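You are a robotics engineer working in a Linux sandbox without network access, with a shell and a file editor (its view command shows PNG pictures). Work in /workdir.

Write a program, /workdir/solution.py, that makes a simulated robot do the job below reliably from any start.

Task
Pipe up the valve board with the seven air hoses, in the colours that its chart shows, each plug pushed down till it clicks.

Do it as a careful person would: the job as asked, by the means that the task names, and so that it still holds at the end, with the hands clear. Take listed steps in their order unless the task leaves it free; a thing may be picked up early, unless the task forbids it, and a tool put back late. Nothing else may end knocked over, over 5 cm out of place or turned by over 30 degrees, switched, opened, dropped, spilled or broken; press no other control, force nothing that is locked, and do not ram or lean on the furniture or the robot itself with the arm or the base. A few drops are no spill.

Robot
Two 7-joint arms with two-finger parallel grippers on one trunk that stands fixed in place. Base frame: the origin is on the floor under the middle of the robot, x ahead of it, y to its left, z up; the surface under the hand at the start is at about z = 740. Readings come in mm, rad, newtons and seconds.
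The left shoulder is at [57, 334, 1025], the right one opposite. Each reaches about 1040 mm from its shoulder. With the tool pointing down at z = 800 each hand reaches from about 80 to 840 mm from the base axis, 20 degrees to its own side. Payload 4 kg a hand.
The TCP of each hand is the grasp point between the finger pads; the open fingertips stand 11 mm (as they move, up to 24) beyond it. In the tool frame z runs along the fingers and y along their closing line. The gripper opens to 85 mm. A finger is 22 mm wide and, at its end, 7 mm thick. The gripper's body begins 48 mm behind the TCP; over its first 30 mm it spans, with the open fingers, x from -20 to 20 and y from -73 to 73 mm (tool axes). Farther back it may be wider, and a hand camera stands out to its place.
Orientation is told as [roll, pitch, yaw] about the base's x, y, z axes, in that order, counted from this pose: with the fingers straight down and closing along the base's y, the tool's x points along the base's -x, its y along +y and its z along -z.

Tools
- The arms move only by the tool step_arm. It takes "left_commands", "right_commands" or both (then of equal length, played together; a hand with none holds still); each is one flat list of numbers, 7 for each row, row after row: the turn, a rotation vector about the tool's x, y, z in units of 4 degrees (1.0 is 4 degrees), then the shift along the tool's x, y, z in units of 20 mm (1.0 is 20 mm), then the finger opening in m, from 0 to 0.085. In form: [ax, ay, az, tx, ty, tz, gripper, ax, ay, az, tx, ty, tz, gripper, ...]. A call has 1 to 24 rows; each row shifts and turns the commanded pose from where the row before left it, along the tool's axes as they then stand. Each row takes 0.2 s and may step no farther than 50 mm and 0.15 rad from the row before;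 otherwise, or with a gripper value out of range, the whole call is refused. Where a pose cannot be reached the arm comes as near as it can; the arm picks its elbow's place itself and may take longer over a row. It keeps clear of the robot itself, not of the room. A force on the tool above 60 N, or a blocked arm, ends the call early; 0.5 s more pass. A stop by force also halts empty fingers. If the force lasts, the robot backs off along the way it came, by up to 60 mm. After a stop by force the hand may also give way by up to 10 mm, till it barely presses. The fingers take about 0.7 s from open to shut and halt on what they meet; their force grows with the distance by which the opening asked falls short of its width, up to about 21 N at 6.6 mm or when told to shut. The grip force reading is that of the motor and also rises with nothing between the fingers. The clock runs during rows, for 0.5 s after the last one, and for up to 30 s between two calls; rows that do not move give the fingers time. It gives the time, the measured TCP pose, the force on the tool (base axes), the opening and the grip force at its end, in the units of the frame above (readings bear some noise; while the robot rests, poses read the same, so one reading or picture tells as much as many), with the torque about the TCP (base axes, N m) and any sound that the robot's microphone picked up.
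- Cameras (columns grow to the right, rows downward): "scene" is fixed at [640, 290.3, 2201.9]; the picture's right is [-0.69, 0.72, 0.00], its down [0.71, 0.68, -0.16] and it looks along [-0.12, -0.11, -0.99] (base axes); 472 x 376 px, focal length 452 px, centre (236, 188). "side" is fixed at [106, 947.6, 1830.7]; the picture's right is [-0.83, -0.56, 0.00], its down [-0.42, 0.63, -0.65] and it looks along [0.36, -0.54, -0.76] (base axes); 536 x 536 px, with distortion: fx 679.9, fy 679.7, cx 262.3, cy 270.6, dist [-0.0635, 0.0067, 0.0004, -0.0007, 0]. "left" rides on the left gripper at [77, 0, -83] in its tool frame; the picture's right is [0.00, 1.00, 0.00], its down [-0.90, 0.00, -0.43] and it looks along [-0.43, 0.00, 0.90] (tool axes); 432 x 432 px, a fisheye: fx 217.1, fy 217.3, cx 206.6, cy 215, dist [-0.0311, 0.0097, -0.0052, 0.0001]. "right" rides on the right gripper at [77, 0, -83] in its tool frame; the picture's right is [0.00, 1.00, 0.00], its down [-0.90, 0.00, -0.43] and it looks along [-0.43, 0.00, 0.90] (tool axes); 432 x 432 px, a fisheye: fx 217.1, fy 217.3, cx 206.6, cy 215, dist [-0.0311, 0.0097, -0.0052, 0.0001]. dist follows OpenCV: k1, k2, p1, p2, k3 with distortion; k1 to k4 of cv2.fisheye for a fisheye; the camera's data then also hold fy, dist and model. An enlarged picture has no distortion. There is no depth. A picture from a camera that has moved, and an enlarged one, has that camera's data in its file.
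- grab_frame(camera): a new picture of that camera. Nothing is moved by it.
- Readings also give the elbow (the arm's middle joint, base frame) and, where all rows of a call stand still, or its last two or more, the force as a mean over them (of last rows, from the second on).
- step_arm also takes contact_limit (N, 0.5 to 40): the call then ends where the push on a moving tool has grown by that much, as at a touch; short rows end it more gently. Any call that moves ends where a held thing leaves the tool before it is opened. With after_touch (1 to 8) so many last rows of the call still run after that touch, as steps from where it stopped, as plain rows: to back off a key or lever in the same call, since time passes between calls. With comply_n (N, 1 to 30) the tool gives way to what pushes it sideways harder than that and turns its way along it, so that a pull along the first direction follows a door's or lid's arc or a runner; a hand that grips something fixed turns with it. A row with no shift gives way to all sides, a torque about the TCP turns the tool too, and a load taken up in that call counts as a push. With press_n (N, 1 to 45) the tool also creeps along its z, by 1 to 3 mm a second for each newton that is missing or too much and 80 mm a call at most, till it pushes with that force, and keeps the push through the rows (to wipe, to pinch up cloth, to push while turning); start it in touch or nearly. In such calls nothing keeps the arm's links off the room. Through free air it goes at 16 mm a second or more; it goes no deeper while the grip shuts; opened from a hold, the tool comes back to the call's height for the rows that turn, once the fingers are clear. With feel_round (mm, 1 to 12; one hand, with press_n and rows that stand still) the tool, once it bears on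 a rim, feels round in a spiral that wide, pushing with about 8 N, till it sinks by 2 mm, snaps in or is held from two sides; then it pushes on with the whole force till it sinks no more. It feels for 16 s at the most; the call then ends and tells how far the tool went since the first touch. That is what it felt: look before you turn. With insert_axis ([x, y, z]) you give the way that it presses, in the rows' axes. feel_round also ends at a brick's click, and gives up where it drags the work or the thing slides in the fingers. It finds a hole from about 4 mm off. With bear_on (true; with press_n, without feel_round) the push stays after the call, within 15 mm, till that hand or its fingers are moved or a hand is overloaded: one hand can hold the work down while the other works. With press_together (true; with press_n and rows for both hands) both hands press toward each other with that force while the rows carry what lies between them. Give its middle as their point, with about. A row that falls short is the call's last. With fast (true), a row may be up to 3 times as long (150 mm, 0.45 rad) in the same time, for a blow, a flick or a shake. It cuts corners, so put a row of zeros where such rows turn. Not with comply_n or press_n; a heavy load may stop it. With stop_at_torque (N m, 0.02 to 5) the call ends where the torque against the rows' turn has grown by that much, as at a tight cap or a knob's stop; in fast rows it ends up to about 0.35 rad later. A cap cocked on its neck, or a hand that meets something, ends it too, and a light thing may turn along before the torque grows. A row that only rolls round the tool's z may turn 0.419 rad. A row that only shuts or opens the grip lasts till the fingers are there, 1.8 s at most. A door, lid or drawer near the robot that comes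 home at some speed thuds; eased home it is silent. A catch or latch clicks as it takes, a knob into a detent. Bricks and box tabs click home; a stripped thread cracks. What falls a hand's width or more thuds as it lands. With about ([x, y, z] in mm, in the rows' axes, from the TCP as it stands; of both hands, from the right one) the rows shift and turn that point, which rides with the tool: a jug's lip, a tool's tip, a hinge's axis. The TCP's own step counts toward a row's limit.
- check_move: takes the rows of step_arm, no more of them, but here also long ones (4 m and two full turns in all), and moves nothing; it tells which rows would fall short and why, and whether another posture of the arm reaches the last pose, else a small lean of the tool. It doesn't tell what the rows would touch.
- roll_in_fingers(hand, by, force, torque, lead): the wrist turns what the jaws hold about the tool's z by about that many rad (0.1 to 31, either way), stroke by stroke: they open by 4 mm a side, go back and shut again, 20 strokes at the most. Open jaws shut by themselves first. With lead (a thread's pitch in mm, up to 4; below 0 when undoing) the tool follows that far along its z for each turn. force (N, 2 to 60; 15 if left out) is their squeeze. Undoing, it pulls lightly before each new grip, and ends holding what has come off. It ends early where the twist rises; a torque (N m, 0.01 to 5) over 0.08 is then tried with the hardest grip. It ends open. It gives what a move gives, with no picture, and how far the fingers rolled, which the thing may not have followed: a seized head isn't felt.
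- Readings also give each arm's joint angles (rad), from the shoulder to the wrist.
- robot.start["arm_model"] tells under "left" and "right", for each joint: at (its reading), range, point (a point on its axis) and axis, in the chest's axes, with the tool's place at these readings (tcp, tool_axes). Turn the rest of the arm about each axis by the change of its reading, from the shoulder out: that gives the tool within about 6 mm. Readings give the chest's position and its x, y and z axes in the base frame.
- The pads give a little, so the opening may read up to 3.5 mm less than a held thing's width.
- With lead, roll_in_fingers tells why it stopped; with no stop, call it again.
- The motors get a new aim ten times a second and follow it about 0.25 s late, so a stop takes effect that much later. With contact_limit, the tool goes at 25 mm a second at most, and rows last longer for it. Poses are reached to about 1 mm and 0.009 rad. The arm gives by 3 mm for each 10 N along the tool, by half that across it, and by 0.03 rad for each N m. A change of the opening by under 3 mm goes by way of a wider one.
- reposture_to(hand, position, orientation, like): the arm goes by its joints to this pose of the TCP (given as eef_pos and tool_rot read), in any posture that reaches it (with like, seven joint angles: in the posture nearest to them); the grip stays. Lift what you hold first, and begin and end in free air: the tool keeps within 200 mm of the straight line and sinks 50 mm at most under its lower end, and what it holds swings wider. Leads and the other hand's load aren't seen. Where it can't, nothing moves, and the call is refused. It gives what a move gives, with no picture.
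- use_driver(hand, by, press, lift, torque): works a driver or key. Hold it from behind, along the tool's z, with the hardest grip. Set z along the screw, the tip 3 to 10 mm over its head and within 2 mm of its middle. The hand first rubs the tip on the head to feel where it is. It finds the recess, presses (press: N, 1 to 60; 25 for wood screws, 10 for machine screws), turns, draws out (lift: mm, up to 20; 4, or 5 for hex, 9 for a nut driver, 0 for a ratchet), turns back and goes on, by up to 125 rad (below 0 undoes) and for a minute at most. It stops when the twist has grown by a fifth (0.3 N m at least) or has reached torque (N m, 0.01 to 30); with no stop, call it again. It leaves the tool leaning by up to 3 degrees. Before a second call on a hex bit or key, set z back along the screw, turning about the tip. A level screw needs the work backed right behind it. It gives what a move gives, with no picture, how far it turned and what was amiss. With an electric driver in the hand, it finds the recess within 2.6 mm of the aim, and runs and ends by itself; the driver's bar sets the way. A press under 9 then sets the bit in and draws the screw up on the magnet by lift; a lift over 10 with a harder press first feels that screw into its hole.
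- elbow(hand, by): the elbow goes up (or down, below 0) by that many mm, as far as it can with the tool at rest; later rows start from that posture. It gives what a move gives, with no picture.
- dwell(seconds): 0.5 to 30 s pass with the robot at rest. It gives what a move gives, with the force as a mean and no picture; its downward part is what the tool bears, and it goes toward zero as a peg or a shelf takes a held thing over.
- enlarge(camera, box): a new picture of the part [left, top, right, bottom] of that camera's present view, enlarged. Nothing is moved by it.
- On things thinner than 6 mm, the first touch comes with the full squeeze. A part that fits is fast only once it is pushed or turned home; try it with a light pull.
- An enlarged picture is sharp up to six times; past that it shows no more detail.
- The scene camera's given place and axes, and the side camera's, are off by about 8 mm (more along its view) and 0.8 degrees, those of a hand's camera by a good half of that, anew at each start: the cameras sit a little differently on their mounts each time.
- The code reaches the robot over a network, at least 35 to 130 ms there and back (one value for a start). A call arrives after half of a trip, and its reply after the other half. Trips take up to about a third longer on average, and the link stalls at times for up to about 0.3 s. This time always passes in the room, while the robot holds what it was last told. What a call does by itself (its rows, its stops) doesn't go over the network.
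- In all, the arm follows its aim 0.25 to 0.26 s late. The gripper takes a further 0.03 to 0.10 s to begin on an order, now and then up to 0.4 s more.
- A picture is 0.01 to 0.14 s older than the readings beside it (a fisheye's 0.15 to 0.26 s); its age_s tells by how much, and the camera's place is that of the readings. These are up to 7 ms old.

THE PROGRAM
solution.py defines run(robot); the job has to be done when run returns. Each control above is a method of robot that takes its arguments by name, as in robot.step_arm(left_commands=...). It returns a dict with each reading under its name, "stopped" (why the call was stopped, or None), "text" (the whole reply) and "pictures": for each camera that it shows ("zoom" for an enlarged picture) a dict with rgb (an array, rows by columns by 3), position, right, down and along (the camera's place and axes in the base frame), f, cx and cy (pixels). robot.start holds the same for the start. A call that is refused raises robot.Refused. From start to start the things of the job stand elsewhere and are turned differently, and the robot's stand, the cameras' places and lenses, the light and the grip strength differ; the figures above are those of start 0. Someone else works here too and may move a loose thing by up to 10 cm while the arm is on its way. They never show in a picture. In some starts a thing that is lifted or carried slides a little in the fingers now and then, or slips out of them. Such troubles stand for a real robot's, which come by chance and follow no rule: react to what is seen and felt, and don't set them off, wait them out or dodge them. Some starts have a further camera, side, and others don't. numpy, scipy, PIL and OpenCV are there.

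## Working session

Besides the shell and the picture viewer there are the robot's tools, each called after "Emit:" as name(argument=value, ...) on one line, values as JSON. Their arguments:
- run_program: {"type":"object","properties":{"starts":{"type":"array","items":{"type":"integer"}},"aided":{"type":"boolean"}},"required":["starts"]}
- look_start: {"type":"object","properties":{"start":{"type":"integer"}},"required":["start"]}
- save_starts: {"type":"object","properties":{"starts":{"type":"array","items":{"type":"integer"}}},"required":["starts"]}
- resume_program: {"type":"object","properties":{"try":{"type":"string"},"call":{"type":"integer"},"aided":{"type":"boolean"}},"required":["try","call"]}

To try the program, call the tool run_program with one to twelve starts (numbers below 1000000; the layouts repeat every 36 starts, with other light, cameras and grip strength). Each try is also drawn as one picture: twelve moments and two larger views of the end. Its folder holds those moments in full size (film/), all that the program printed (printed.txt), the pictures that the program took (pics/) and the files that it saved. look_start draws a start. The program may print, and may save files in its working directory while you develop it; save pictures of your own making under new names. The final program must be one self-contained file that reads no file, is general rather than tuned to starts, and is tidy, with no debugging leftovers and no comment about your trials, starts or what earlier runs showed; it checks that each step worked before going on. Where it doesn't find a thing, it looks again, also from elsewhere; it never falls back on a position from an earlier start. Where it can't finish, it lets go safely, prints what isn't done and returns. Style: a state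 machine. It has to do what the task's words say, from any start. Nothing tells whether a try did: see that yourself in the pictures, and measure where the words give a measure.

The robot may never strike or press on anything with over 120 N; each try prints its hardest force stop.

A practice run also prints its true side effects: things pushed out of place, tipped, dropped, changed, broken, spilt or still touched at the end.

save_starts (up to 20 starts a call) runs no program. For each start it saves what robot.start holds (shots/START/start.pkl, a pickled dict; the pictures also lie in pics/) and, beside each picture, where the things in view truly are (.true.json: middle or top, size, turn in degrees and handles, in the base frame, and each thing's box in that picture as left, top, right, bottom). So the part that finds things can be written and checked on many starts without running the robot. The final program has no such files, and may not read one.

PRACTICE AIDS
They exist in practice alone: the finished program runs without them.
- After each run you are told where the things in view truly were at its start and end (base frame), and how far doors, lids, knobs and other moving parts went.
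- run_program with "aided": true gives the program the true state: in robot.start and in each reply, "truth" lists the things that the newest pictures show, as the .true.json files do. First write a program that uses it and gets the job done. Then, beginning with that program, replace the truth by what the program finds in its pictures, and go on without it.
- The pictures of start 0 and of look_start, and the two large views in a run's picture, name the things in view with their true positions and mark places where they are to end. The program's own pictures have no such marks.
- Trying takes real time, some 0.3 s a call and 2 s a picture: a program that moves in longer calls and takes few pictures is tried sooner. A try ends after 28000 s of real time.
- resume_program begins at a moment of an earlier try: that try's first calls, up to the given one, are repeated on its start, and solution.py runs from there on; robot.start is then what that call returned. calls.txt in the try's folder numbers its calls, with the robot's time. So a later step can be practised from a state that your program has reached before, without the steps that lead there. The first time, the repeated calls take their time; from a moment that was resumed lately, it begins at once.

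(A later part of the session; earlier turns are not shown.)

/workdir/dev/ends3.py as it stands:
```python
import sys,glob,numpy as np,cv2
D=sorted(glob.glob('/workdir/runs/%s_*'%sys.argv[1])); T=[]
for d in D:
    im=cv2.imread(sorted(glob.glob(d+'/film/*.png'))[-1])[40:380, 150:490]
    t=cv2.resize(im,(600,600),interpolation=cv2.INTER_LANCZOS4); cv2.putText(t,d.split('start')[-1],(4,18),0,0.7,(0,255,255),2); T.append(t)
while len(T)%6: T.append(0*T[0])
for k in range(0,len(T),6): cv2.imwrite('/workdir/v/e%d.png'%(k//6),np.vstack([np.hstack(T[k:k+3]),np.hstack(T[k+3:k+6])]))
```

Emit:
run_program(starts=[160,161,162,163,164,165,166,167,168,169,170,171])

```text
start 160: the program ran to its end; ended at 1300 s after 796 calls; force stops 0; side effects: none; picture: runs/063_start160/film.png
truly, at the start (base frame, mm): red air hose middle [379.0, 306.0, 743.0]; red hose plug middle [413.0, 198.0, 746.0], turned -153.0 degrees; red hose plug middle [449.0, 217.0, 746.0], turned 28.0 degrees; blue air hose middle [505.0, 287.0, 743.0]; blue hose plug middle [493.0, 174.0, 746.0], turned -177.0 degrees; blue hose plug middle [533.0, 176.0, 746.0], turned 4.0 degrees; blue air hose middle [592.0, -456.0, 743.0]; blue hose plug middle [552.0, -349.0, 746.0], turned -170.0 degrees; blue hose plug middle [591.0, -342.0, 746.0], turned 11.0 degrees; blue air hose middle [670.0, 314.0, 743.0]; blue hose plug middle [661.0, 201.0, 746.0], turned -175.0 degrees; blue hose plug middle [701.0, 205.0, 746.0], turned 6.0 degrees; white air hose middle [429.0, -476.0, 743.0]; white hose plug middle [434.0, -362.0, 746.0], turned 167.0 degrees; white hose plug middle [473.0, -371.0, 746.0], turned 167.0 degrees; white air hose middle [592.0, 303.0, 743.0]
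truly, at the end (base frame, mm): red air hose middle [588.0, 16.0, 854.0]; red hose plug middle [530.0, 65.0, 808.0], turned 75.0 degrees; red hose plug middle [654.0, 65.0, 800.0], turned 165.0 degrees; blue air hose middle [579.0, -79.0, 822.0]; blue hose plug middle [555.0, -9.0, 810.0], turned 66.0 degrees; blue hose plug middle [654.0, -89.0, 800.0], turned 174.0 degrees; blue air hose middle [639.0, -236.0, 865.0]; blue hose plug middle [654.0, -190.0, 800.0], turned 95.0 degrees; blue hose plug middle [554.0, -210.0, 810.0], turned 97.0 degrees; blue air hose middle [652.0, -91.0, 842.0]; blue hose plug middle [654.0, 10.0, 800.0], turned 76.0 degrees; blue hose plug middle [555.0, -110.0, 810.0], turned 84.0 degrees; white air hose middle [579.0, -202.0, 811.0]; white hose plug middle [509.0, -209.0, 810.0], turned 68.0 degrees; white hose plug middle [654.0, -230.0, 800.0], turned 17.0 degrees; white air hose middle [577.0, -104.0, 848.0]
All fourteen plugs have clicked into their ports.

start 161: the program ran to its end; ended at 1284 s after 871 calls; force stops 0; side effects: none; picture: runs/063_start161/film.png
truly, at the start (base frame, mm): red air hose middle [445.0, 418.0, 743.0]; red hose plug middle [430.0, 305.0, 746.0], turned -178.0 degrees; red hose plug middle [470.0, 307.0, 746.0], turned 3.0 degrees; blue air hose middle [514.0, 411.0, 743.0]; blue hose plug middle [519.0, 298.0, 746.0], turned -168.0 degrees; blue hose plug middle [558.0, 306.0, 746.0], turned 13.0 degrees; blue air hose middle [591.0, -324.0, 743.0]; blue hose plug middle [566.0, -213.0, 746.0], turned -178.0 degrees; blue hose plug middle [606.0, -211.0, 746.0], turned 3.0 degrees; blue air hose middle [655.0, 439.0, 745.0]; blue hose plug middle [705.0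, 337.0, 747.0], turned -132.0 degrees; blue hose plug middle [743.0, 366.0, 747.0], turned -132.0 degrees; white air hose middle [465.0, -302.0, 743.0]; white hose plug middle [473.0, -189.0, 746.0], turned 165.0 degrees; white hose plug middle [512.0, -199.0, 746.0], turned 165.0 degrees; white air hose middle [678.0, 424.0, 744.0]
truly, at the end (base frame, mm): red air hose middle [636.0, 171.0, 843.0]; red hose plug middle [580.0, 215.0, 808.0], turned 97.0 degrees; red hose plug middle [704.0, 215.0, 800.0], turned 175.0 degrees; blue air hose middle [698.0, 142.0, 839.0]; blue hose plug middle [704.0, 60.0, 800.0], turned 90.0 degrees; blue hose plug middle [605.0, 140.0, 810.0], turned 67.0 degrees; blue air hose middle [677.0, -42.0, 907.0]; blue hose plug middle [704.0, -40.0, 800.0], turned 67.0 degrees; blue hose plug middle [604.0, -60.0, 810.0], turned 106.0 degrees; blue air hose middle [702.0, 70.0, 872.0]; blue hose plug middle [704.0, 160.0, 800.0], turned 96.0 degrees; blue hose plug middle [605.0, 40.0, 809.0], turned 96.0 degrees; white air hose middle [639.0, 125.0, 847.0]; white hose plug middle [704.0, 20.0, 800.0], turned 94.0 degrees; white hose plug middle [520.0, 140.0, 810.0], turned 93.0 degrees; white air hose middle [649.0, 30.0, 870.0]
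Trouble in pick: a hand was stopped on its way: stopped in row 11 (left hand): the held thing left the tool; the commanded pose is now the measured one
All fourteen plugs have clicked into their ports.

start 162: the program ran to its end; ended at 1364 s after 924 calls; force stops 0; side effects: none; picture: runs/063_start162/film.png
truly, at the start (base frame, mm): red air hose middle [417.0, 416.0, 743.0]; red hose plug middle [451.0, 308.0, 746.0], turned -152.0 degrees; red hose plug middle [486.0, 326.0, 746.0], turned -153.0 degrees; blue air hose middle [586.0, 425.0, 746.0]; blue hose plug middle [536.0, 328.0, 747.0], turned -45.0 degrees; blue hose plug middle [567.0, 316.0, 746.0], turned -8.0 degrees; blue air hose middle [652.0, -281.0, 743.0]; blue hose plug middle [579.0, -192.0, 746.0], turned -151.0 degrees; blue hose plug middle [614.0, -173.0, 746.0], turned 30.0 degrees; blue air hose middle [708.0, 432.0, 743.0]; blue hose plug middle [695.0, 319.0, 746.0], turned -177.0 degrees; blue hose plug middle [735.0, 321.0, 746.0], turned 4.0 degrees; white air hose middle [536.0, -279.0, 743.0]; white hose plug middle [489.0, -176.0, 746.0], turned -166.0 degrees; white hose plug middle [528.0, -166.0, 746.0], turned -166.0 degrees; white air hose middle [645.0, 423.0, 743.0]
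truly, at the end (base frame, mm): red air hose middle [635.0, 171.0, 846.0]; red hose plug middle [580.0, 215.0, 808.0], turned 111.0 degrees; red hose plug middle [704.0, 215.0, 800.0], turned 174.0 degrees; blue air hose middle [698.0, 149.0, 844.0]; blue hose plug middle [605.0, 140.0, 810.0], turned -90.0 degrees; blue hose plug middle [704.0, 60.0, 800.0], turned -81.0 degrees; blue air hose middle [672.0, -28.0, 905.0]; blue hose plug middle [703.0, -40.0, 800.0], turned 93.0 degrees; blue hose plug middle [604.0, -60.0, 810.0], turned 104.0 degrees; blue air hose middle [701.0, 67.0, 870.0]; blue hose plug middle [704.0, 160.0, 800.0], turned 99.0 degrees; blue hose plug middle [605.0, 40.0, 810.0], turned 87.0 degrees; white air hose middle [637.0, 108.0, 841.0]; white hose plug middle [520.0, 140.0, 810.0], turned 113.0 degrees; white hose plug middle [704.0, 20.0, 800.0], turned -8.0 degrees; white air hose middle [620.0, 54.0, 828.0]
All fourteen plugs have clicked into their ports.

start 163: the program ran to its end; ended at 1260 s after 800 calls; force stops 0; side effects: none; picture: runs/063_start163/film.png
truly, at the start (base frame, mm): red air hose middle [374.0, 399.0, 743.0]; red hose plug middle [342.0, 290.0, 746.0], turned 173.0 degrees; red hose plug middle [382.0, 286.0, 746.0], turned -6.0 degrees; blue air hose middle [446.0, 363.0, 743.0]; blue hose plug middle [437.0, 249.0, 746.0], turned -175.0 degrees; blue hose plug middle [477.0, 253.0, 746.0], turned 6.0 degrees; blue air hose middle [521.0, -370.0, 744.0]; blue hose plug middle [499.0, -255.0, 746.0], turned 4.0 degrees; blue hose plug middle [537.0, -261.0, 746.0], turned 2.0 degrees; blue air hose middle [625.0, 369.0, 743.0]; blue hose plug middle [663.0, 262.0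, 746.0], turned -151.0 degrees; blue hose plug middle [698.0, 282.0, 746.0], turned 30.0 degrees; white air hose middle [317.0, -331.0, 743.0]; white hose plug middle [359.0, -226.0, 746.0], turned -32.0 degrees; white hose plug middle [393.0, -247.0, 746.0], turned -32.0 degrees; white air hose middle [538.0, 375.0, 743.0]
truly, at the end (base frame, mm): red air hose middle [535.0, 119.0, 840.0]; red hose plug middle [479.0, 165.0, 808.0], turned 100.0 degrees; red hose plug middle [604.0, 165.0, 800.0], turned 164.0 degrees; blue air hose middle [573.0, 14.0, 859.0]; blue hose plug middle [505.0, -10.0, 810.0], turned 81.0 degrees; blue hose plug middle [604.0, 110.0, 800.0], turned 165.0 degrees; blue air hose middle [551.0, -53.0, 861.0]; blue hose plug middle [505.0, -110.0, 810.0], turned 93.0 degrees; blue hose plug middle [604.0, -90.0, 800.0], turned 10.0 degrees; blue air hose middle [534.0, 20.0, 816.0]; blue hose plug middle [505.0, 90.0, 810.0], turned 67.0 degrees; blue hose plug middle [604.0, 10.0, 800.0], turned 167.0 degrees; white air hose middle [526.0, -88.0, 838.0]; white hose plug middle [460.0, -110.0, 810.0], turned 93.0 degrees; white hose plug middle [604.0, -130.0, 800.0], turned 15.0 degrees; white air hose middle [532.0, -4.0, 828.0]
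All fourteen plugs have clicked into their ports.

start 164: the program ran to its end; ended at 1230 s after 786 calls; force stops 0; side effects: none; picture: runs/063_start164/film.png
truly, at the start (base frame, mm): red air hose middle [403.0, 409.0, 743.0]; red hose plug middle [371.0, 300.0, 746.0], turned 173.0 degrees; red hose plug middle [410.0, 295.0, 746.0], turned -6.0 degrees; blue air hose middle [501.0, 410.0, 745.0]; blue hose plug middle [450.0, 307.0, 746.0], turned 165.0 degrees; blue hose plug middle [488.0, 300.0, 746.0], turned 162.0 degrees; blue air hose middle [512.0, -310.0, 743.0]; blue hose plug middle [499.0, -197.0, 746.0], turned 176.0 degrees; blue hose plug middle [539.0, -200.0, 746.0], turned -3.0 degrees; blue air hose middle [703.0, 441.0, 743.0]; blue hose plug middle [669.0, 335.0, 746.0], turned 165.0 degrees; blue hose plug middle [707.0, 325.0, 746.0], turned -14.0 degrees; white air hose middle [440.0, -316.0, 743.0]; white hose plug middle [397.0, -211.0, 746.0], turned -168.0 degrees; white hose plug middle [437.0, -203.0, 746.0], turned -169.0 degrees; white air hose middle [543.0, 410.0, 743.0]
truly, at the end (base frame, mm): red air hose middle [534.0, 171.0, 837.0]; red hose plug middle [479.0, 215.0, 808.0], turned 115.0 degrees; red hose plug middle [604.0, 215.0, 800.0], turned 164.0 degrees; blue air hose middle [528.0, 75.0, 820.0]; blue hose plug middle [505.0, 140.0, 810.0], turned 94.0 degrees; blue hose plug middle [604.0, 60.0, 800.0], turned 163.0 degrees; blue air hose middle [571.0, 11.0, 859.0]; blue hose plug middle [604.0, -40.0, 800.0], turned 111.0 degrees; blue hose plug middle [505.0, -60.0, 810.0], turned 99.0 degrees; blue air hose middle [605.0, 64.0, 854.0]; blue hose plug middle [604.0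, 160.0, 800.0], turned 76.0 degrees; blue hose plug middle [505.0, 40.0, 810.0], turned 97.0 degrees; white air hose middle [531.0, -30.0, 855.0]; white hose plug middle [459.0, -60.0, 810.0], turned 99.0 degrees; white hose plug middle [604.0, -81.0, 800.0], turned 16.0 degrees; white air hose middle [550.0, 27.0, 851.0]
All fourteen plugs have clicked into their ports.

start 165: the program ran to its end; ended at 1248 s after 778 calls; force stops 0; side effects: none; picture: runs/063_start165/film.png
truly, at the start (base frame, mm): red air hose middle [410.0, 279.0, 743.0]; red hose plug middle [381.0, 169.0, 746.0], turned 175.0 degrees; red hose plug middle [421.0, 166.0, 746.0], turned -4.0 degrees; blue air hose middle [513.0, 265.0, 743.0]; blue hose plug middle [490.0, 154.0, 746.0], turned 178.0 degrees; blue hose plug middle [530.0, 153.0, 746.0], turned -1.0 degrees; blue air hose middle [562.0, -440.0, 743.0]; blue hose plug middle [523.0, -332.0, 746.0], turned -171.0 degrees; blue hose plug middle [563.0, -326.0, 746.0], turned 10.0 degrees; blue air hose middle [686.0, 295.0, 745.0]; blue hose plug middle [691.0, 182.0, 746.0], turned -178.0 degrees; blue hose plug middle [727.0, 197.0, 747.0], turned -4.0 degrees; white air hose middle [432.0, -462.0, 743.0]; white hose plug middle [423.0, -348.0, 746.0], turned 174.0 degrees; white hose plug middle [463.0, -352.0, 746.0], turned 174.0 degrees; white air hose middle [615.0, 271.0, 743.0]
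truly, at the end (base frame, mm): red air hose middle [584.0, 18.0, 844.0]; red hose plug middle [529.0, 65.0, 808.0], turned 93.0 degrees; red hose plug middle [653.0, 65.0, 800.0], turned 168.0 degrees; blue air hose middle [580.0, -80.0, 822.0]; blue hose plug middle [554.0, -10.0, 810.0], turned 68.0 degrees; blue hose plug middle [654.0, -90.0, 800.0], turned 174.0 degrees; blue air hose middle [637.0, -235.0, 866.0]; blue hose plug middle [654.0, -190.0, 800.0], turned 98.0 degrees; blue hose plug middle [555.0, -210.0, 810.0], turned 93.0 degrees; blue air hose middle [626.0, -86.0, 857.0]; blue hose plug middle [654.0, 10.0, 800.0], turned -9.0 degrees; blue hose plug middle [555.0, -110.0, 810.0], turned -98.0 degrees; white air hose middle [590.0, -172.0, 853.0]; white hose plug middle [509.0, -210.0, 810.0], turned 99.0 degrees; white hose plug middle [654.0, -230.0, 800.0], turned 12.0 degrees; white air hose middle [599.0, -123.0, 851.0]
All fourteen plugs have clicked into their ports.

start 166: the program ran to its end; ended at 1253 s after 775 calls; force stops 0; side effects: none; picture: runs/063_start166/film.png
truly, at the start (base frame, mm): red air hose middle [341.0, 440.0, 743.0]; red hose plug middle [349.0, 326.0, 746.0], turned -167.0 degrees; red hose plug middle [387.0, 336.0, 746.0], turned 14.0 degrees; blue air hose middle [477.0, 463.0, 743.0]; blue hose plug middle [439.0, 357.0, 746.0], turned 170.0 degrees; blue hose plug middle [478.0, 350.0, 746.0], turned -9.0 degrees; blue air hose middle [440.0, -284.0, 743.0]; blue hose plug middle [475.0, -177.0, 746.0], turned 157.0 degrees; blue hose plug middle [510.0, -194.0, 746.0], turned 150.0 degrees; blue air hose middle [642.0, 454.0, 743.0]; blue hose plug middle [608.0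, 346.0, 746.0], turned 172.0 degrees; blue hose plug middle [648.0, 341.0, 746.0], turned -7.0 degrees; white air hose middle [364.0, -330.0, 743.0]; white hose plug middle [389.0, -219.0, 746.0], turned -18.0 degrees; white hose plug middle [402.0, -227.0, 746.0], turned 167.0 degrees; white air hose middle [559.0, 462.0, 743.0]
truly, at the end (base frame, mm): red air hose middle [534.0, 170.0, 836.0]; red hose plug middle [479.0, 215.0, 808.0], turned 104.0 degrees; red hose plug middle [604.0, 215.0, 800.0], turned 165.0 degrees; blue air hose middle [529.0, 76.0, 818.0]; blue hose plug middle [505.0, 140.0, 810.0], turned 75.0 degrees; blue hose plug middle [604.0, 60.0, 800.0], turned 165.0 degrees; blue air hose middle [553.0, 3.0, 865.0]; blue hose plug middle [505.0, -60.0, 810.0], turned 115.0 degrees; blue hose plug middle [604.0, -40.0, 800.0], turned 12.0 degrees; blue air hose middle [574.0, 68.0, 863.0]; blue hose plug middle [505.0, 41.0, 810.0], turned 105.0 degrees; blue hose plug middle [604.0, 160.0, 800.0], turned 165.0 degrees; white air hose middle [523.0, -36.0, 851.0]; white hose plug middle [459.0, -59.0, 810.0], turned 98.0 degrees; white hose plug middle [604.0, -80.0, 800.0], turned 20.0 degrees; white air hose middle [523.0, 46.0, 844.0]
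All fourteen plugs have clicked into their ports.

start 167: the program ran to its end; ended at 1451 s after 1047 calls; force stops 0; side effects: none; picture: runs/063_start167/film.png
truly, at the start (base frame, mm): red air hose middle [394.0, 305.0, 743.0]; red hose plug middle [362.0, 196.0, 746.0], turned 172.0 degrees; red hose plug middle [402.0, 191.0, 746.0], turned -6.0 degrees; blue air hose middle [455.0, 308.0, 743.0]; blue hose plug middle [441.0, 195.0, 746.0], turned -177.0 degrees; blue hose plug middle [481.0, 197.0, 746.0], turned 4.0 degrees; blue air hose middle [539.0, -409.0, 743.0]; blue hose plug middle [487.0, -307.0, 746.0], turned -163.0 degrees; blue hose plug middle [526.0, -296.0, 746.0], turned 17.0 degrees; blue air hose middle [623.0, 362.0, 743.0]; blue hose plug middle [597.0, 247.0, 746.0], turned 1.0 degrees; blue hose plug middle [637.0, 253.0, 746.0], turned -3.0 degrees; white air hose middle [354.0, -403.0, 743.0]; white hose plug middle [381.0, -292.0, 746.0], turned 156.0 degrees; white hose plug middle [417.0, -309.0, 746.0], turned 156.0 degrees; white air hose middle [561.0, 361.0, 743.0]
truly, at the end (base frame, mm): red air hose middle [536.0, 67.0, 840.0]; red hose plug middle [479.0, 115.0, 808.0], turned 85.0 degrees; red hose plug middle [604.0, 115.0, 800.0], turned 166.0 degrees; blue air hose middle [603.0, -38.0, 860.0]; blue hose plug middle [604.0, 60.0, 800.0], turned 87.0 degrees; blue hose plug middle [505.0, -60.0, 810.0], turned 77.0 degrees; blue air hose middle [589.0, -188.0, 863.0]; blue hose plug middle [604.0, -140.0, 800.0], turned 93.0 degrees; blue hose plug middle [505.0, -160.0, 810.0], turned 105.0 degrees; blue air hose middle [529.0, -28.0, 822.0]; blue hose plug middle [505.0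, 40.0, 810.0], turned 72.0 degrees; blue hose plug middle [604.0, -39.0, 800.0], turned 164.0 degrees; white air hose middle [534.0, -128.0, 845.0]; white hose plug middle [460.0, -160.0, 810.0], turned 88.0 degrees; white hose plug middle [604.0, -180.0, 800.0], turned 15.0 degrees; white air hose middle [546.0, -74.0, 844.0]
All fourteen plugs have clicked into their ports.

start 168: the program ran to its end; ended at 1441 s after 1007 calls; force stops 0; side effects: none; picture: runs/063_start168/film.png
truly, at the start (base frame, mm): red air hose middle [382.0, 323.0, 743.0]; red hose plug middle [359.0, 213.0, 746.0], turned -2.0 degrees; red hose plug middle [397.0, 210.0, 746.0], turned -1.0 degrees; blue air hose middle [419.0, 319.0, 745.0]; blue hose plug middle [463.0, 207.0, 746.0], turned 27.0 degrees; blue hose plug middle [483.0, 239.0, 746.0], turned 20.0 degrees; blue air hose middle [482.0, -407.0, 743.0]; blue hose plug middle [496.0, -294.0, 746.0], turned 162.0 degrees; blue hose plug middle [534.0, -305.0, 746.0], turned -17.0 degrees; blue air hose middle [651.0, 301.0, 743.0]; blue hose plug middle [625.0, 191.0, 746.0], turned 177.0 degrees; blue hose plug middle [665.0, 189.0, 746.0], turned -2.0 degrees; white air hose middle [361.0, -426.0, 743.0]; white hose plug middle [395.0, -317.0, 746.0], turned 152.0 degrees; white hose plug middle [430.0, -336.0, 746.0], turned 152.0 degrees; white air hose middle [520.0, 320.0, 743.0]
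truly, at the end (base frame, mm): red air hose middle [537.0, 68.0, 853.0]; red hose plug middle [479.0, 115.0, 808.0], turned 86.0 degrees; red hose plug middle [604.0, 115.0, 800.0], turned 165.0 degrees; blue air hose middle [530.0, -28.0, 821.0]; blue hose plug middle [505.0, 40.0, 810.0], turned 66.0 degrees; blue hose plug middle [604.0, -40.0, 800.0], turned 164.0 degrees; blue air hose middle [541.0, -101.0, 838.0]; blue hose plug middle [506.0, -160.0, 810.0], turned 102.0 degrees; blue hose plug middle [604.0, -140.0, 800.0], turned 14.0 degrees; blue air hose middle [601.0, -41.0, 842.0]; blue hose plug middle [505.0, -60.0, 810.0], turned 78.0 degrees; white air hose middle [536.0, -127.0, 842.0]; white hose plug middle [460.0, -159.0, 810.0], turned 97.0 degrees; white hose plug middle [604.0, -180.0, 800.0], turned 14.0 degrees; white air hose middle [527.0, -58.0, 845.0]; white hose plug middle [439.0, -60.0, 810.0], turned 79.0 degrees
All fourteen plugs have clicked into their ports.

start 169: the program ran to its end; ended at 1398 s after 804 calls; force stops 0; side effects: none; picture: runs/063_start169/film.png
truly, at the start (base frame, mm): red air hose middle [410.0, 266.0, 743.0]; red hose plug middle [366.0, 163.0, 746.0], turned -14.0 degrees; red hose plug middle [404.0, 152.0, 746.0], turned -11.0 degrees; blue air hose middle [472.0, 312.0, 743.0]; blue hose plug middle [447.0, 201.0, 746.0], turned -1.0 degrees; blue hose plug middle [487.0, 200.0, 746.0], turned 177.0 degrees; blue air hose middle [487.0, -446.0, 743.0]; blue hose plug middle [501.0, -333.0, 746.0], turned 162.0 degrees; blue hose plug middle [539.0, -345.0, 746.0], turned -17.0 degrees; blue air hose middle [646.0, 294.0, 743.0]; blue hose plug middle [615.0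, 185.0, 746.0], turned 174.0 degrees; blue hose plug middle [655.0, 181.0, 746.0], turned -5.0 degrees; white air hose middle [367.0, -444.0, 743.0]; white hose plug middle [342.0, -333.0, 746.0], turned -178.0 degrees; white hose plug middle [382.0, -331.0, 746.0], turned -178.0 degrees; white air hose middle [575.0, 298.0, 743.0]
truly, at the end (base frame, mm): red air hose middle [544.0, 28.0, 816.0]; red hose plug middle [480.0, 65.0, 807.0], turned 84.0 degrees; red hose plug middle [604.0, 65.0, 800.0], turned 166.0 degrees; blue air hose middle [535.0, -108.0, 848.0]; blue hose plug middle [604.0, -90.0, 800.0], turned 76.0 degrees; blue hose plug middle [505.0, -10.0, 810.0], turned 60.0 degrees; blue air hose middle [541.0, -154.0, 853.0]; blue hose plug middle [505.0, -210.0, 810.0], turned 81.0 degrees; blue hose plug middle [604.0, -190.0, 800.0], turned 12.0 degrees; blue air hose middle [602.0, -89.0, 860.0]; blue hose plug middle [604.0, 10.0, 800.0], turned 79.0 degrees; blue hose plug middle [505.0, -110.0, 810.0], turned 78.0 degrees; white air hose middle [539.0, -173.0, 856.0]; white hose plug middle [459.0, -209.0, 810.0], turned 88.0 degrees; white hose plug middle [604.0, -229.0, 800.0], turned 12.0 degrees; white air hose middle [539.0, -114.0, 849.0]
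Trouble in calibrate: the two hands see the board at different places
All fourteen plugs have clicked into their ports.

start 170: the program ran to its end; ended at 1282 s after 810 calls; force stops 0; side effects: none; picture: runs/063_start170/film.png
truly, at the start (base frame, mm): red air hose middle [519.0, 430.0, 745.0]; red hose plug middle [459.0, 330.0, 746.0], turned 147.0 degrees; red hose plug middle [487.0, 334.0, 748.0], turned -50.0 degrees; blue air hose middle [549.0, 449.0, 744.0]; blue hose plug middle [535.0, 343.0, 746.0], turned 6.0 degrees; blue hose plug middle [570.0, 332.0, 746.0], turned 2.0 degrees; blue air hose middle [644.0, -277.0, 743.0]; blue hose plug middle [595.0, -175.0, 746.0], turned -165.0 degrees; blue hose plug middle [633.0, -164.0, 746.0], turned 16.0 degrees; blue air hose middle [724.0, 441.0, 743.0]; blue hose plug middle [700.0, 330.0, 746.0], turned 177.0 degrees; blue hose plug middle [739.0, 329.0, 746.0], turned -2.0 degrees; white air hose middle [491.0, -327.0, 743.0]; white hose plug middle [475.0, -214.0, 746.0], turned 178.0 degrees; white hose plug middle [515.0, -216.0, 746.0], turned 178.0 degrees; white air hose middle [633.0, 465.0, 743.0]
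truly, at the end (base frame, mm): red air hose middle [656.0, 177.0, 889.0]; red hose plug middle [580.0, 215.0, 808.0], turned -37.0 degrees; red hose plug middle [703.0, 215.0, 800.0], turned -85.0 degrees; blue air hose middle [632.0, 67.0, 824.0]; blue hose plug middle [605.0, 140.0, 810.0], turned 68.0 degrees; blue hose plug middle [704.0, 60.0, 800.0], turned -178.0 degrees; blue air hose middle [676.0, -95.0, 812.0]; blue hose plug middle [704.0, -40.0, 800.0], turned 52.0 degrees; blue hose plug middle [604.0, -60.0, 810.0], turned 103.0 degrees; blue air hose middle [697.0, 76.0, 883.0]; blue hose plug middle [703.0, 160.0, 800.0], turned 112.0 degrees; blue hose plug middle [605.0, 40.0, 810.0], turned 82.0 degrees; white air hose middle [641.0, 127.0, 845.0]; white hose plug middle [704.0, 20.0, 800.0], turned 80.0 degrees; white hose plug middle [520.0, 140.0, 810.0], turned 119.0 degrees; white air hose middle [627.0, 40.0, 853.0]
Trouble in release: a hand was stopped on its way: stopped in row 5 (right hand): the force on the tool changed by as much as was asked; the commanded pose now lies on the row's line, as far along as the tool got
Trouble in change_places: a hand was stopped on its way: stopped in row 14 (right hand): the held thing left the tool; the commanded pose is now the measured one
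Trouble in pick: the plug is not where it lay
All fourteen plugs have clicked into their ports.

start 171: the program ran to its end; ended at 1285 s after 814 calls; force stops 0; side effects: none; picture: runs/063_start171/film.png
truly, at the start (base frame, mm): red air hose middle [380.0, 297.0, 744.0]; red hose plug middle [370.0, 182.0, 746.0], turned -177.0 degrees; red hose plug middle [409.0, 189.0, 746.0], turned 4.0 degrees; blue air hose middle [424.0, 314.0, 744.0]; blue hose plug middle [454.0, 205.0, 746.0], turned 22.0 degrees; blue hose plug middle [488.0, 221.0, 746.0], turned 24.0 degrees; blue air hose middle [509.0, -395.0, 745.0]; blue hose plug middle [472.0, -287.0, 746.0], turned -172.0 degrees; blue hose plug middle [510.0, -281.0, 746.0], turned -171.0 degrees; blue air hose middle [687.0, 357.0, 743.0]; blue hose plug middle [626.0, 262.0, 746.0], turned 155.0 degrees; blue hose plug middle [663.0, 246.0, 746.0], turned -23.0 degrees; white air hose middle [391.0, -434.0, 743.0]; white hose plug middle [363.0, -324.0, 746.0], turned -176.0 degrees; white hose plug middle [403.0, -321.0, 746.0], turned -176.0 degrees; white air hose middle [553.0, 330.0, 743.0]
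truly, at the end (base frame, mm): red air hose middle [558.0, 126.0, 905.0]; red hose plug middle [480.0, 115.0, 808.0], turned -104.0 degrees; red hose plug middle [603.0, 115.0, 800.0], turned -73.0 degrees; blue air hose middle [563.0, -42.0, 824.0]; blue hose plug middle [604.0, -40.0, 800.0], turned 85.0 degrees; blue hose plug middle [505.0, 40.0, 810.0], turned 54.0 degrees; blue air hose middle [539.0, -104.0, 840.0]; blue hose plug middle [604.0, -140.0, 800.0], turned -176.0 degrees; blue hose plug middle [504.0, -160.0, 810.0], turned -97.0 degrees; blue air hose middle [601.0, -40.0, 843.0]; blue hose plug middle [604.0, 60.0, 800.0], turned 72.0 degrees; blue hose plug middle [505.0, -60.0, 810.0], turned 101.0 degrees; white air hose middle [533.0, -125.0, 839.0]; white hose plug middle [459.0, -160.0, 810.0], turned 97.0 degrees; white hose plug middle [604.0, -180.0, 800.0], turned 15.0 degrees; white air hose middle [526.0, -55.0, 846.0]
All fourteen plugs have clicked into their ports.
```

```bash
cd /workdir && cmp solution.py old/final_061.py && cmp solution.py runs/063_start171/solution.py && echo same && ./py dev/ends3.py 063; grep -H Trouble runs/06[123]_*/printed.txt | cut -c1-190
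```

```text
same
runs/061_start137/printed.txt:Trouble in change_places: a hand was stopped on its way: stopped in row 19 (right hand): the held thing left the tool; the commanded pose is now the measured on
runs/062_start151/printed.txt:Trouble in pick: the plug is not where it lay
runs/062_start156/printed.txt:Trouble in pick: a hand was stopped on its way: stopped in row 9 (left hand): the held thing left the tool; the commanded pose is now the measured one
runs/062_start157/printed.txt:Trouble in pick: the plug is not where it lay
runs/063_start161/printed.txt:Trouble in pick: a hand was stopped on its way: stopped in row 11 (left hand): the held thing left the tool; the commanded pose is now the measured one
runs/063_start169/printed.txt:Trouble in calibrate: the two hands see the board at different places
runs/063_start170/printed.txt:Trouble in release: a hand was stopped on its way: stopped in row 5 (right hand): the force on the tool changed by as much as was asked; the commanded pose now 
runs/063_start170/printed.txt:Trouble in change_places: a hand was stopped on its way: stopped in row 14 (right hand): the held thing left the tool; the commanded pose is now the measured on
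runs/063_start170/printed.txt:Trouble in pick: the plug is not where it lay
```

View /workdir/v/e0.png

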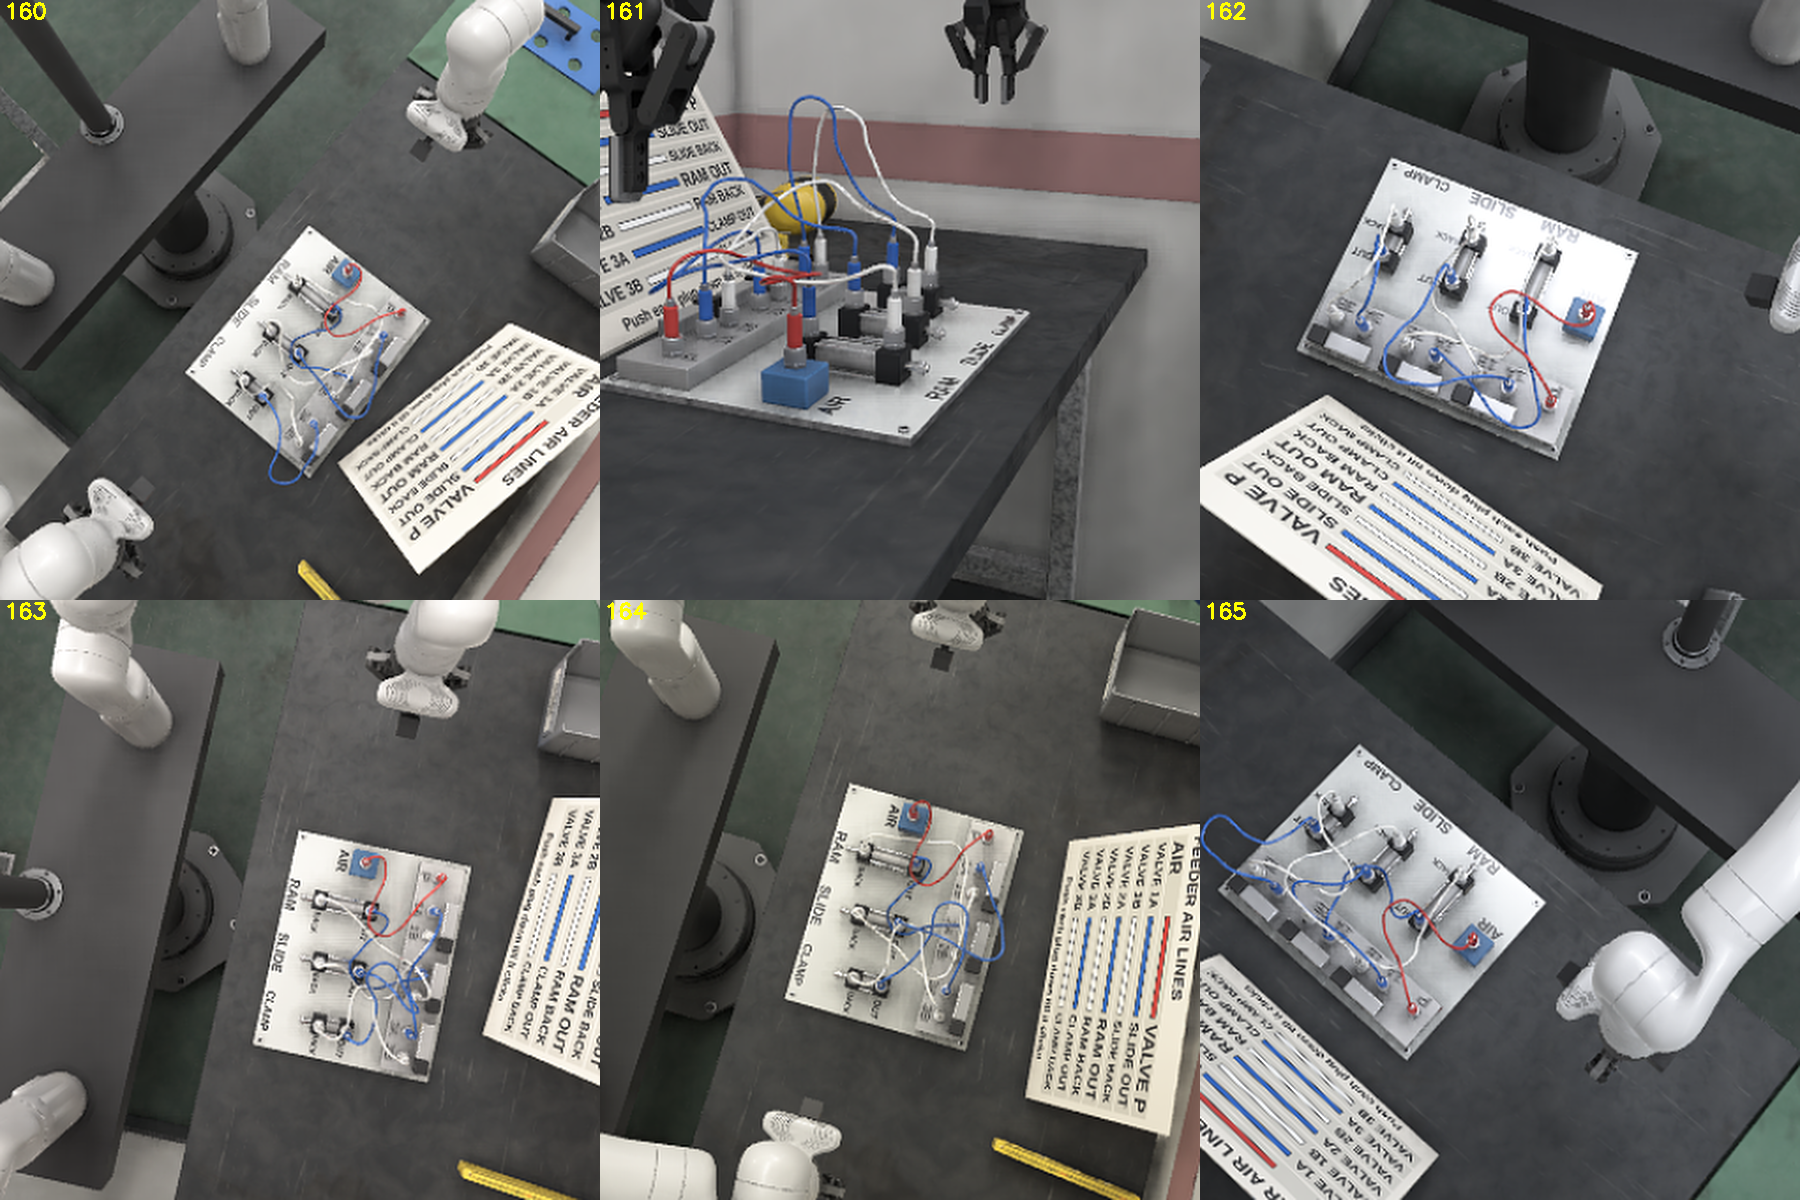

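View /workdir/v/e1.png

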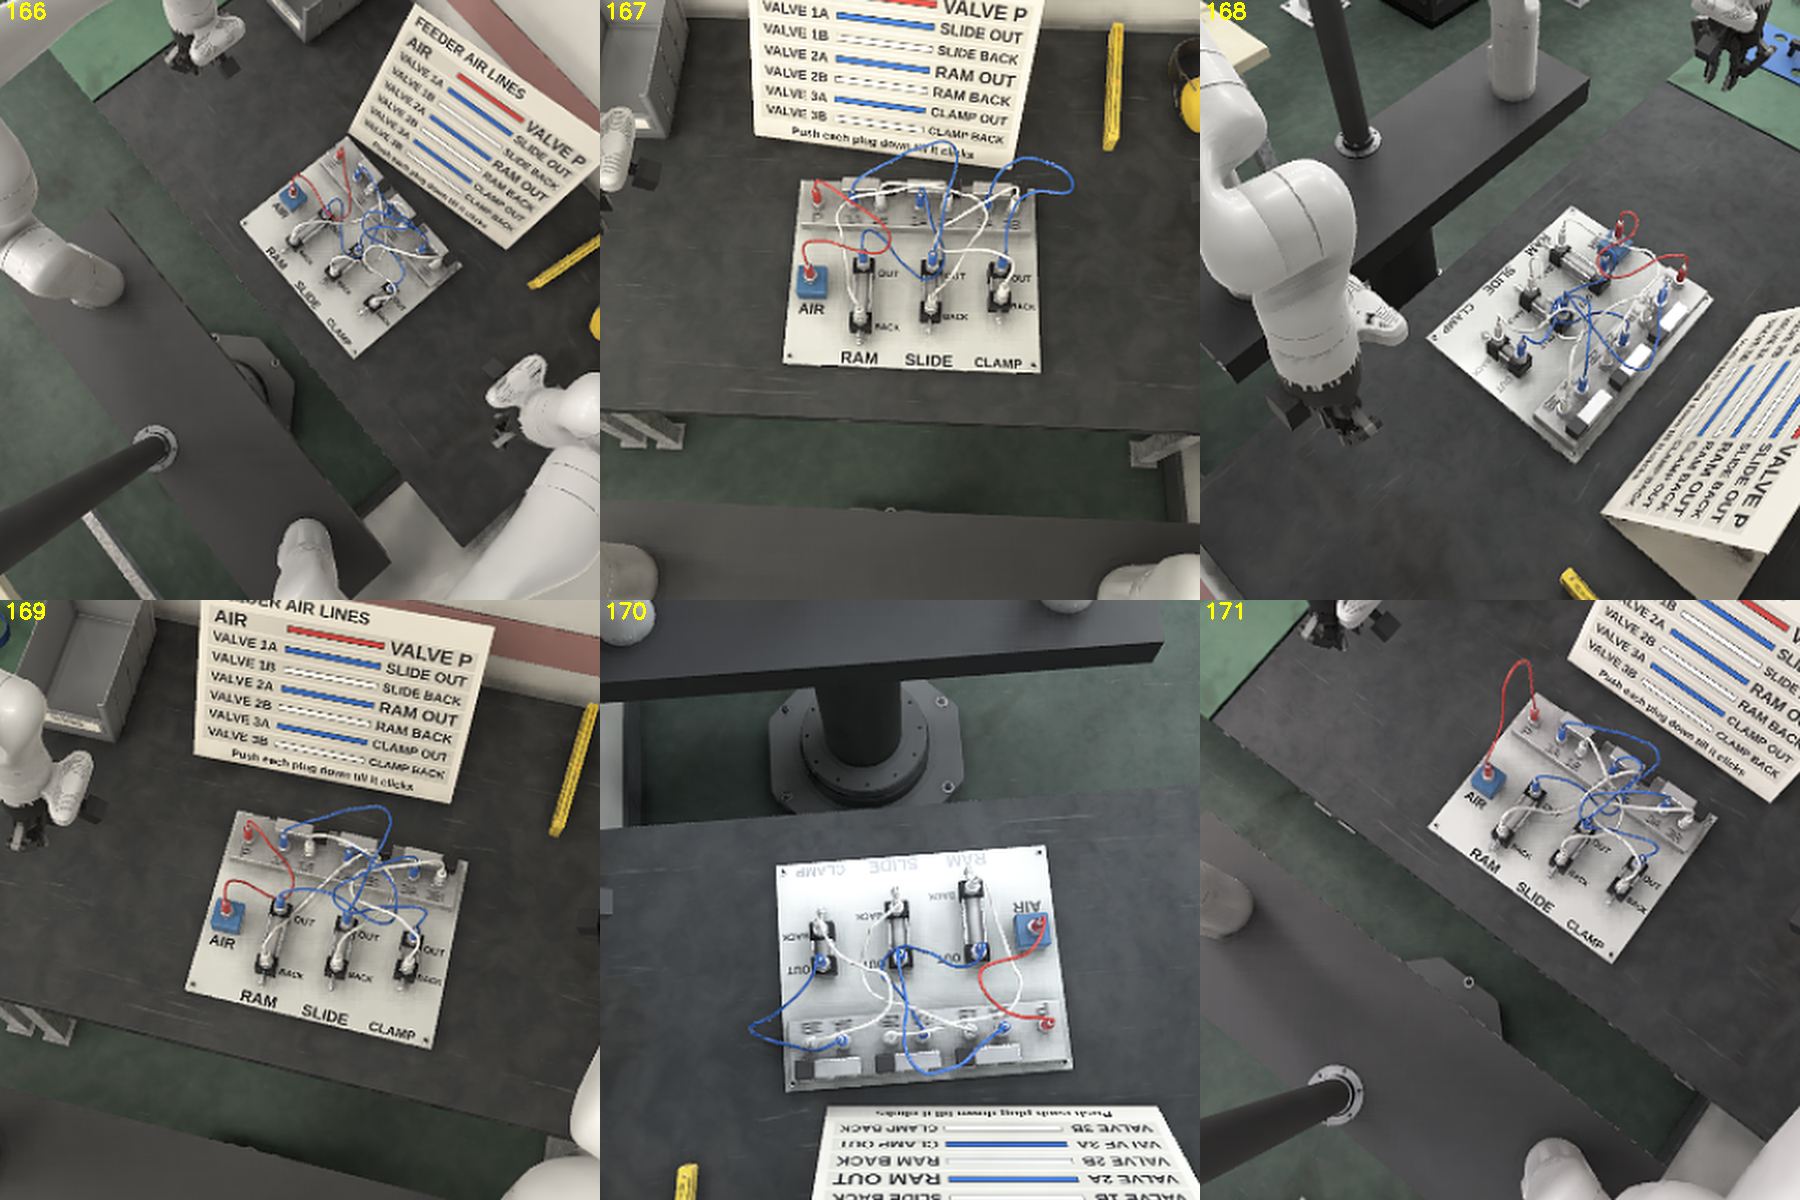

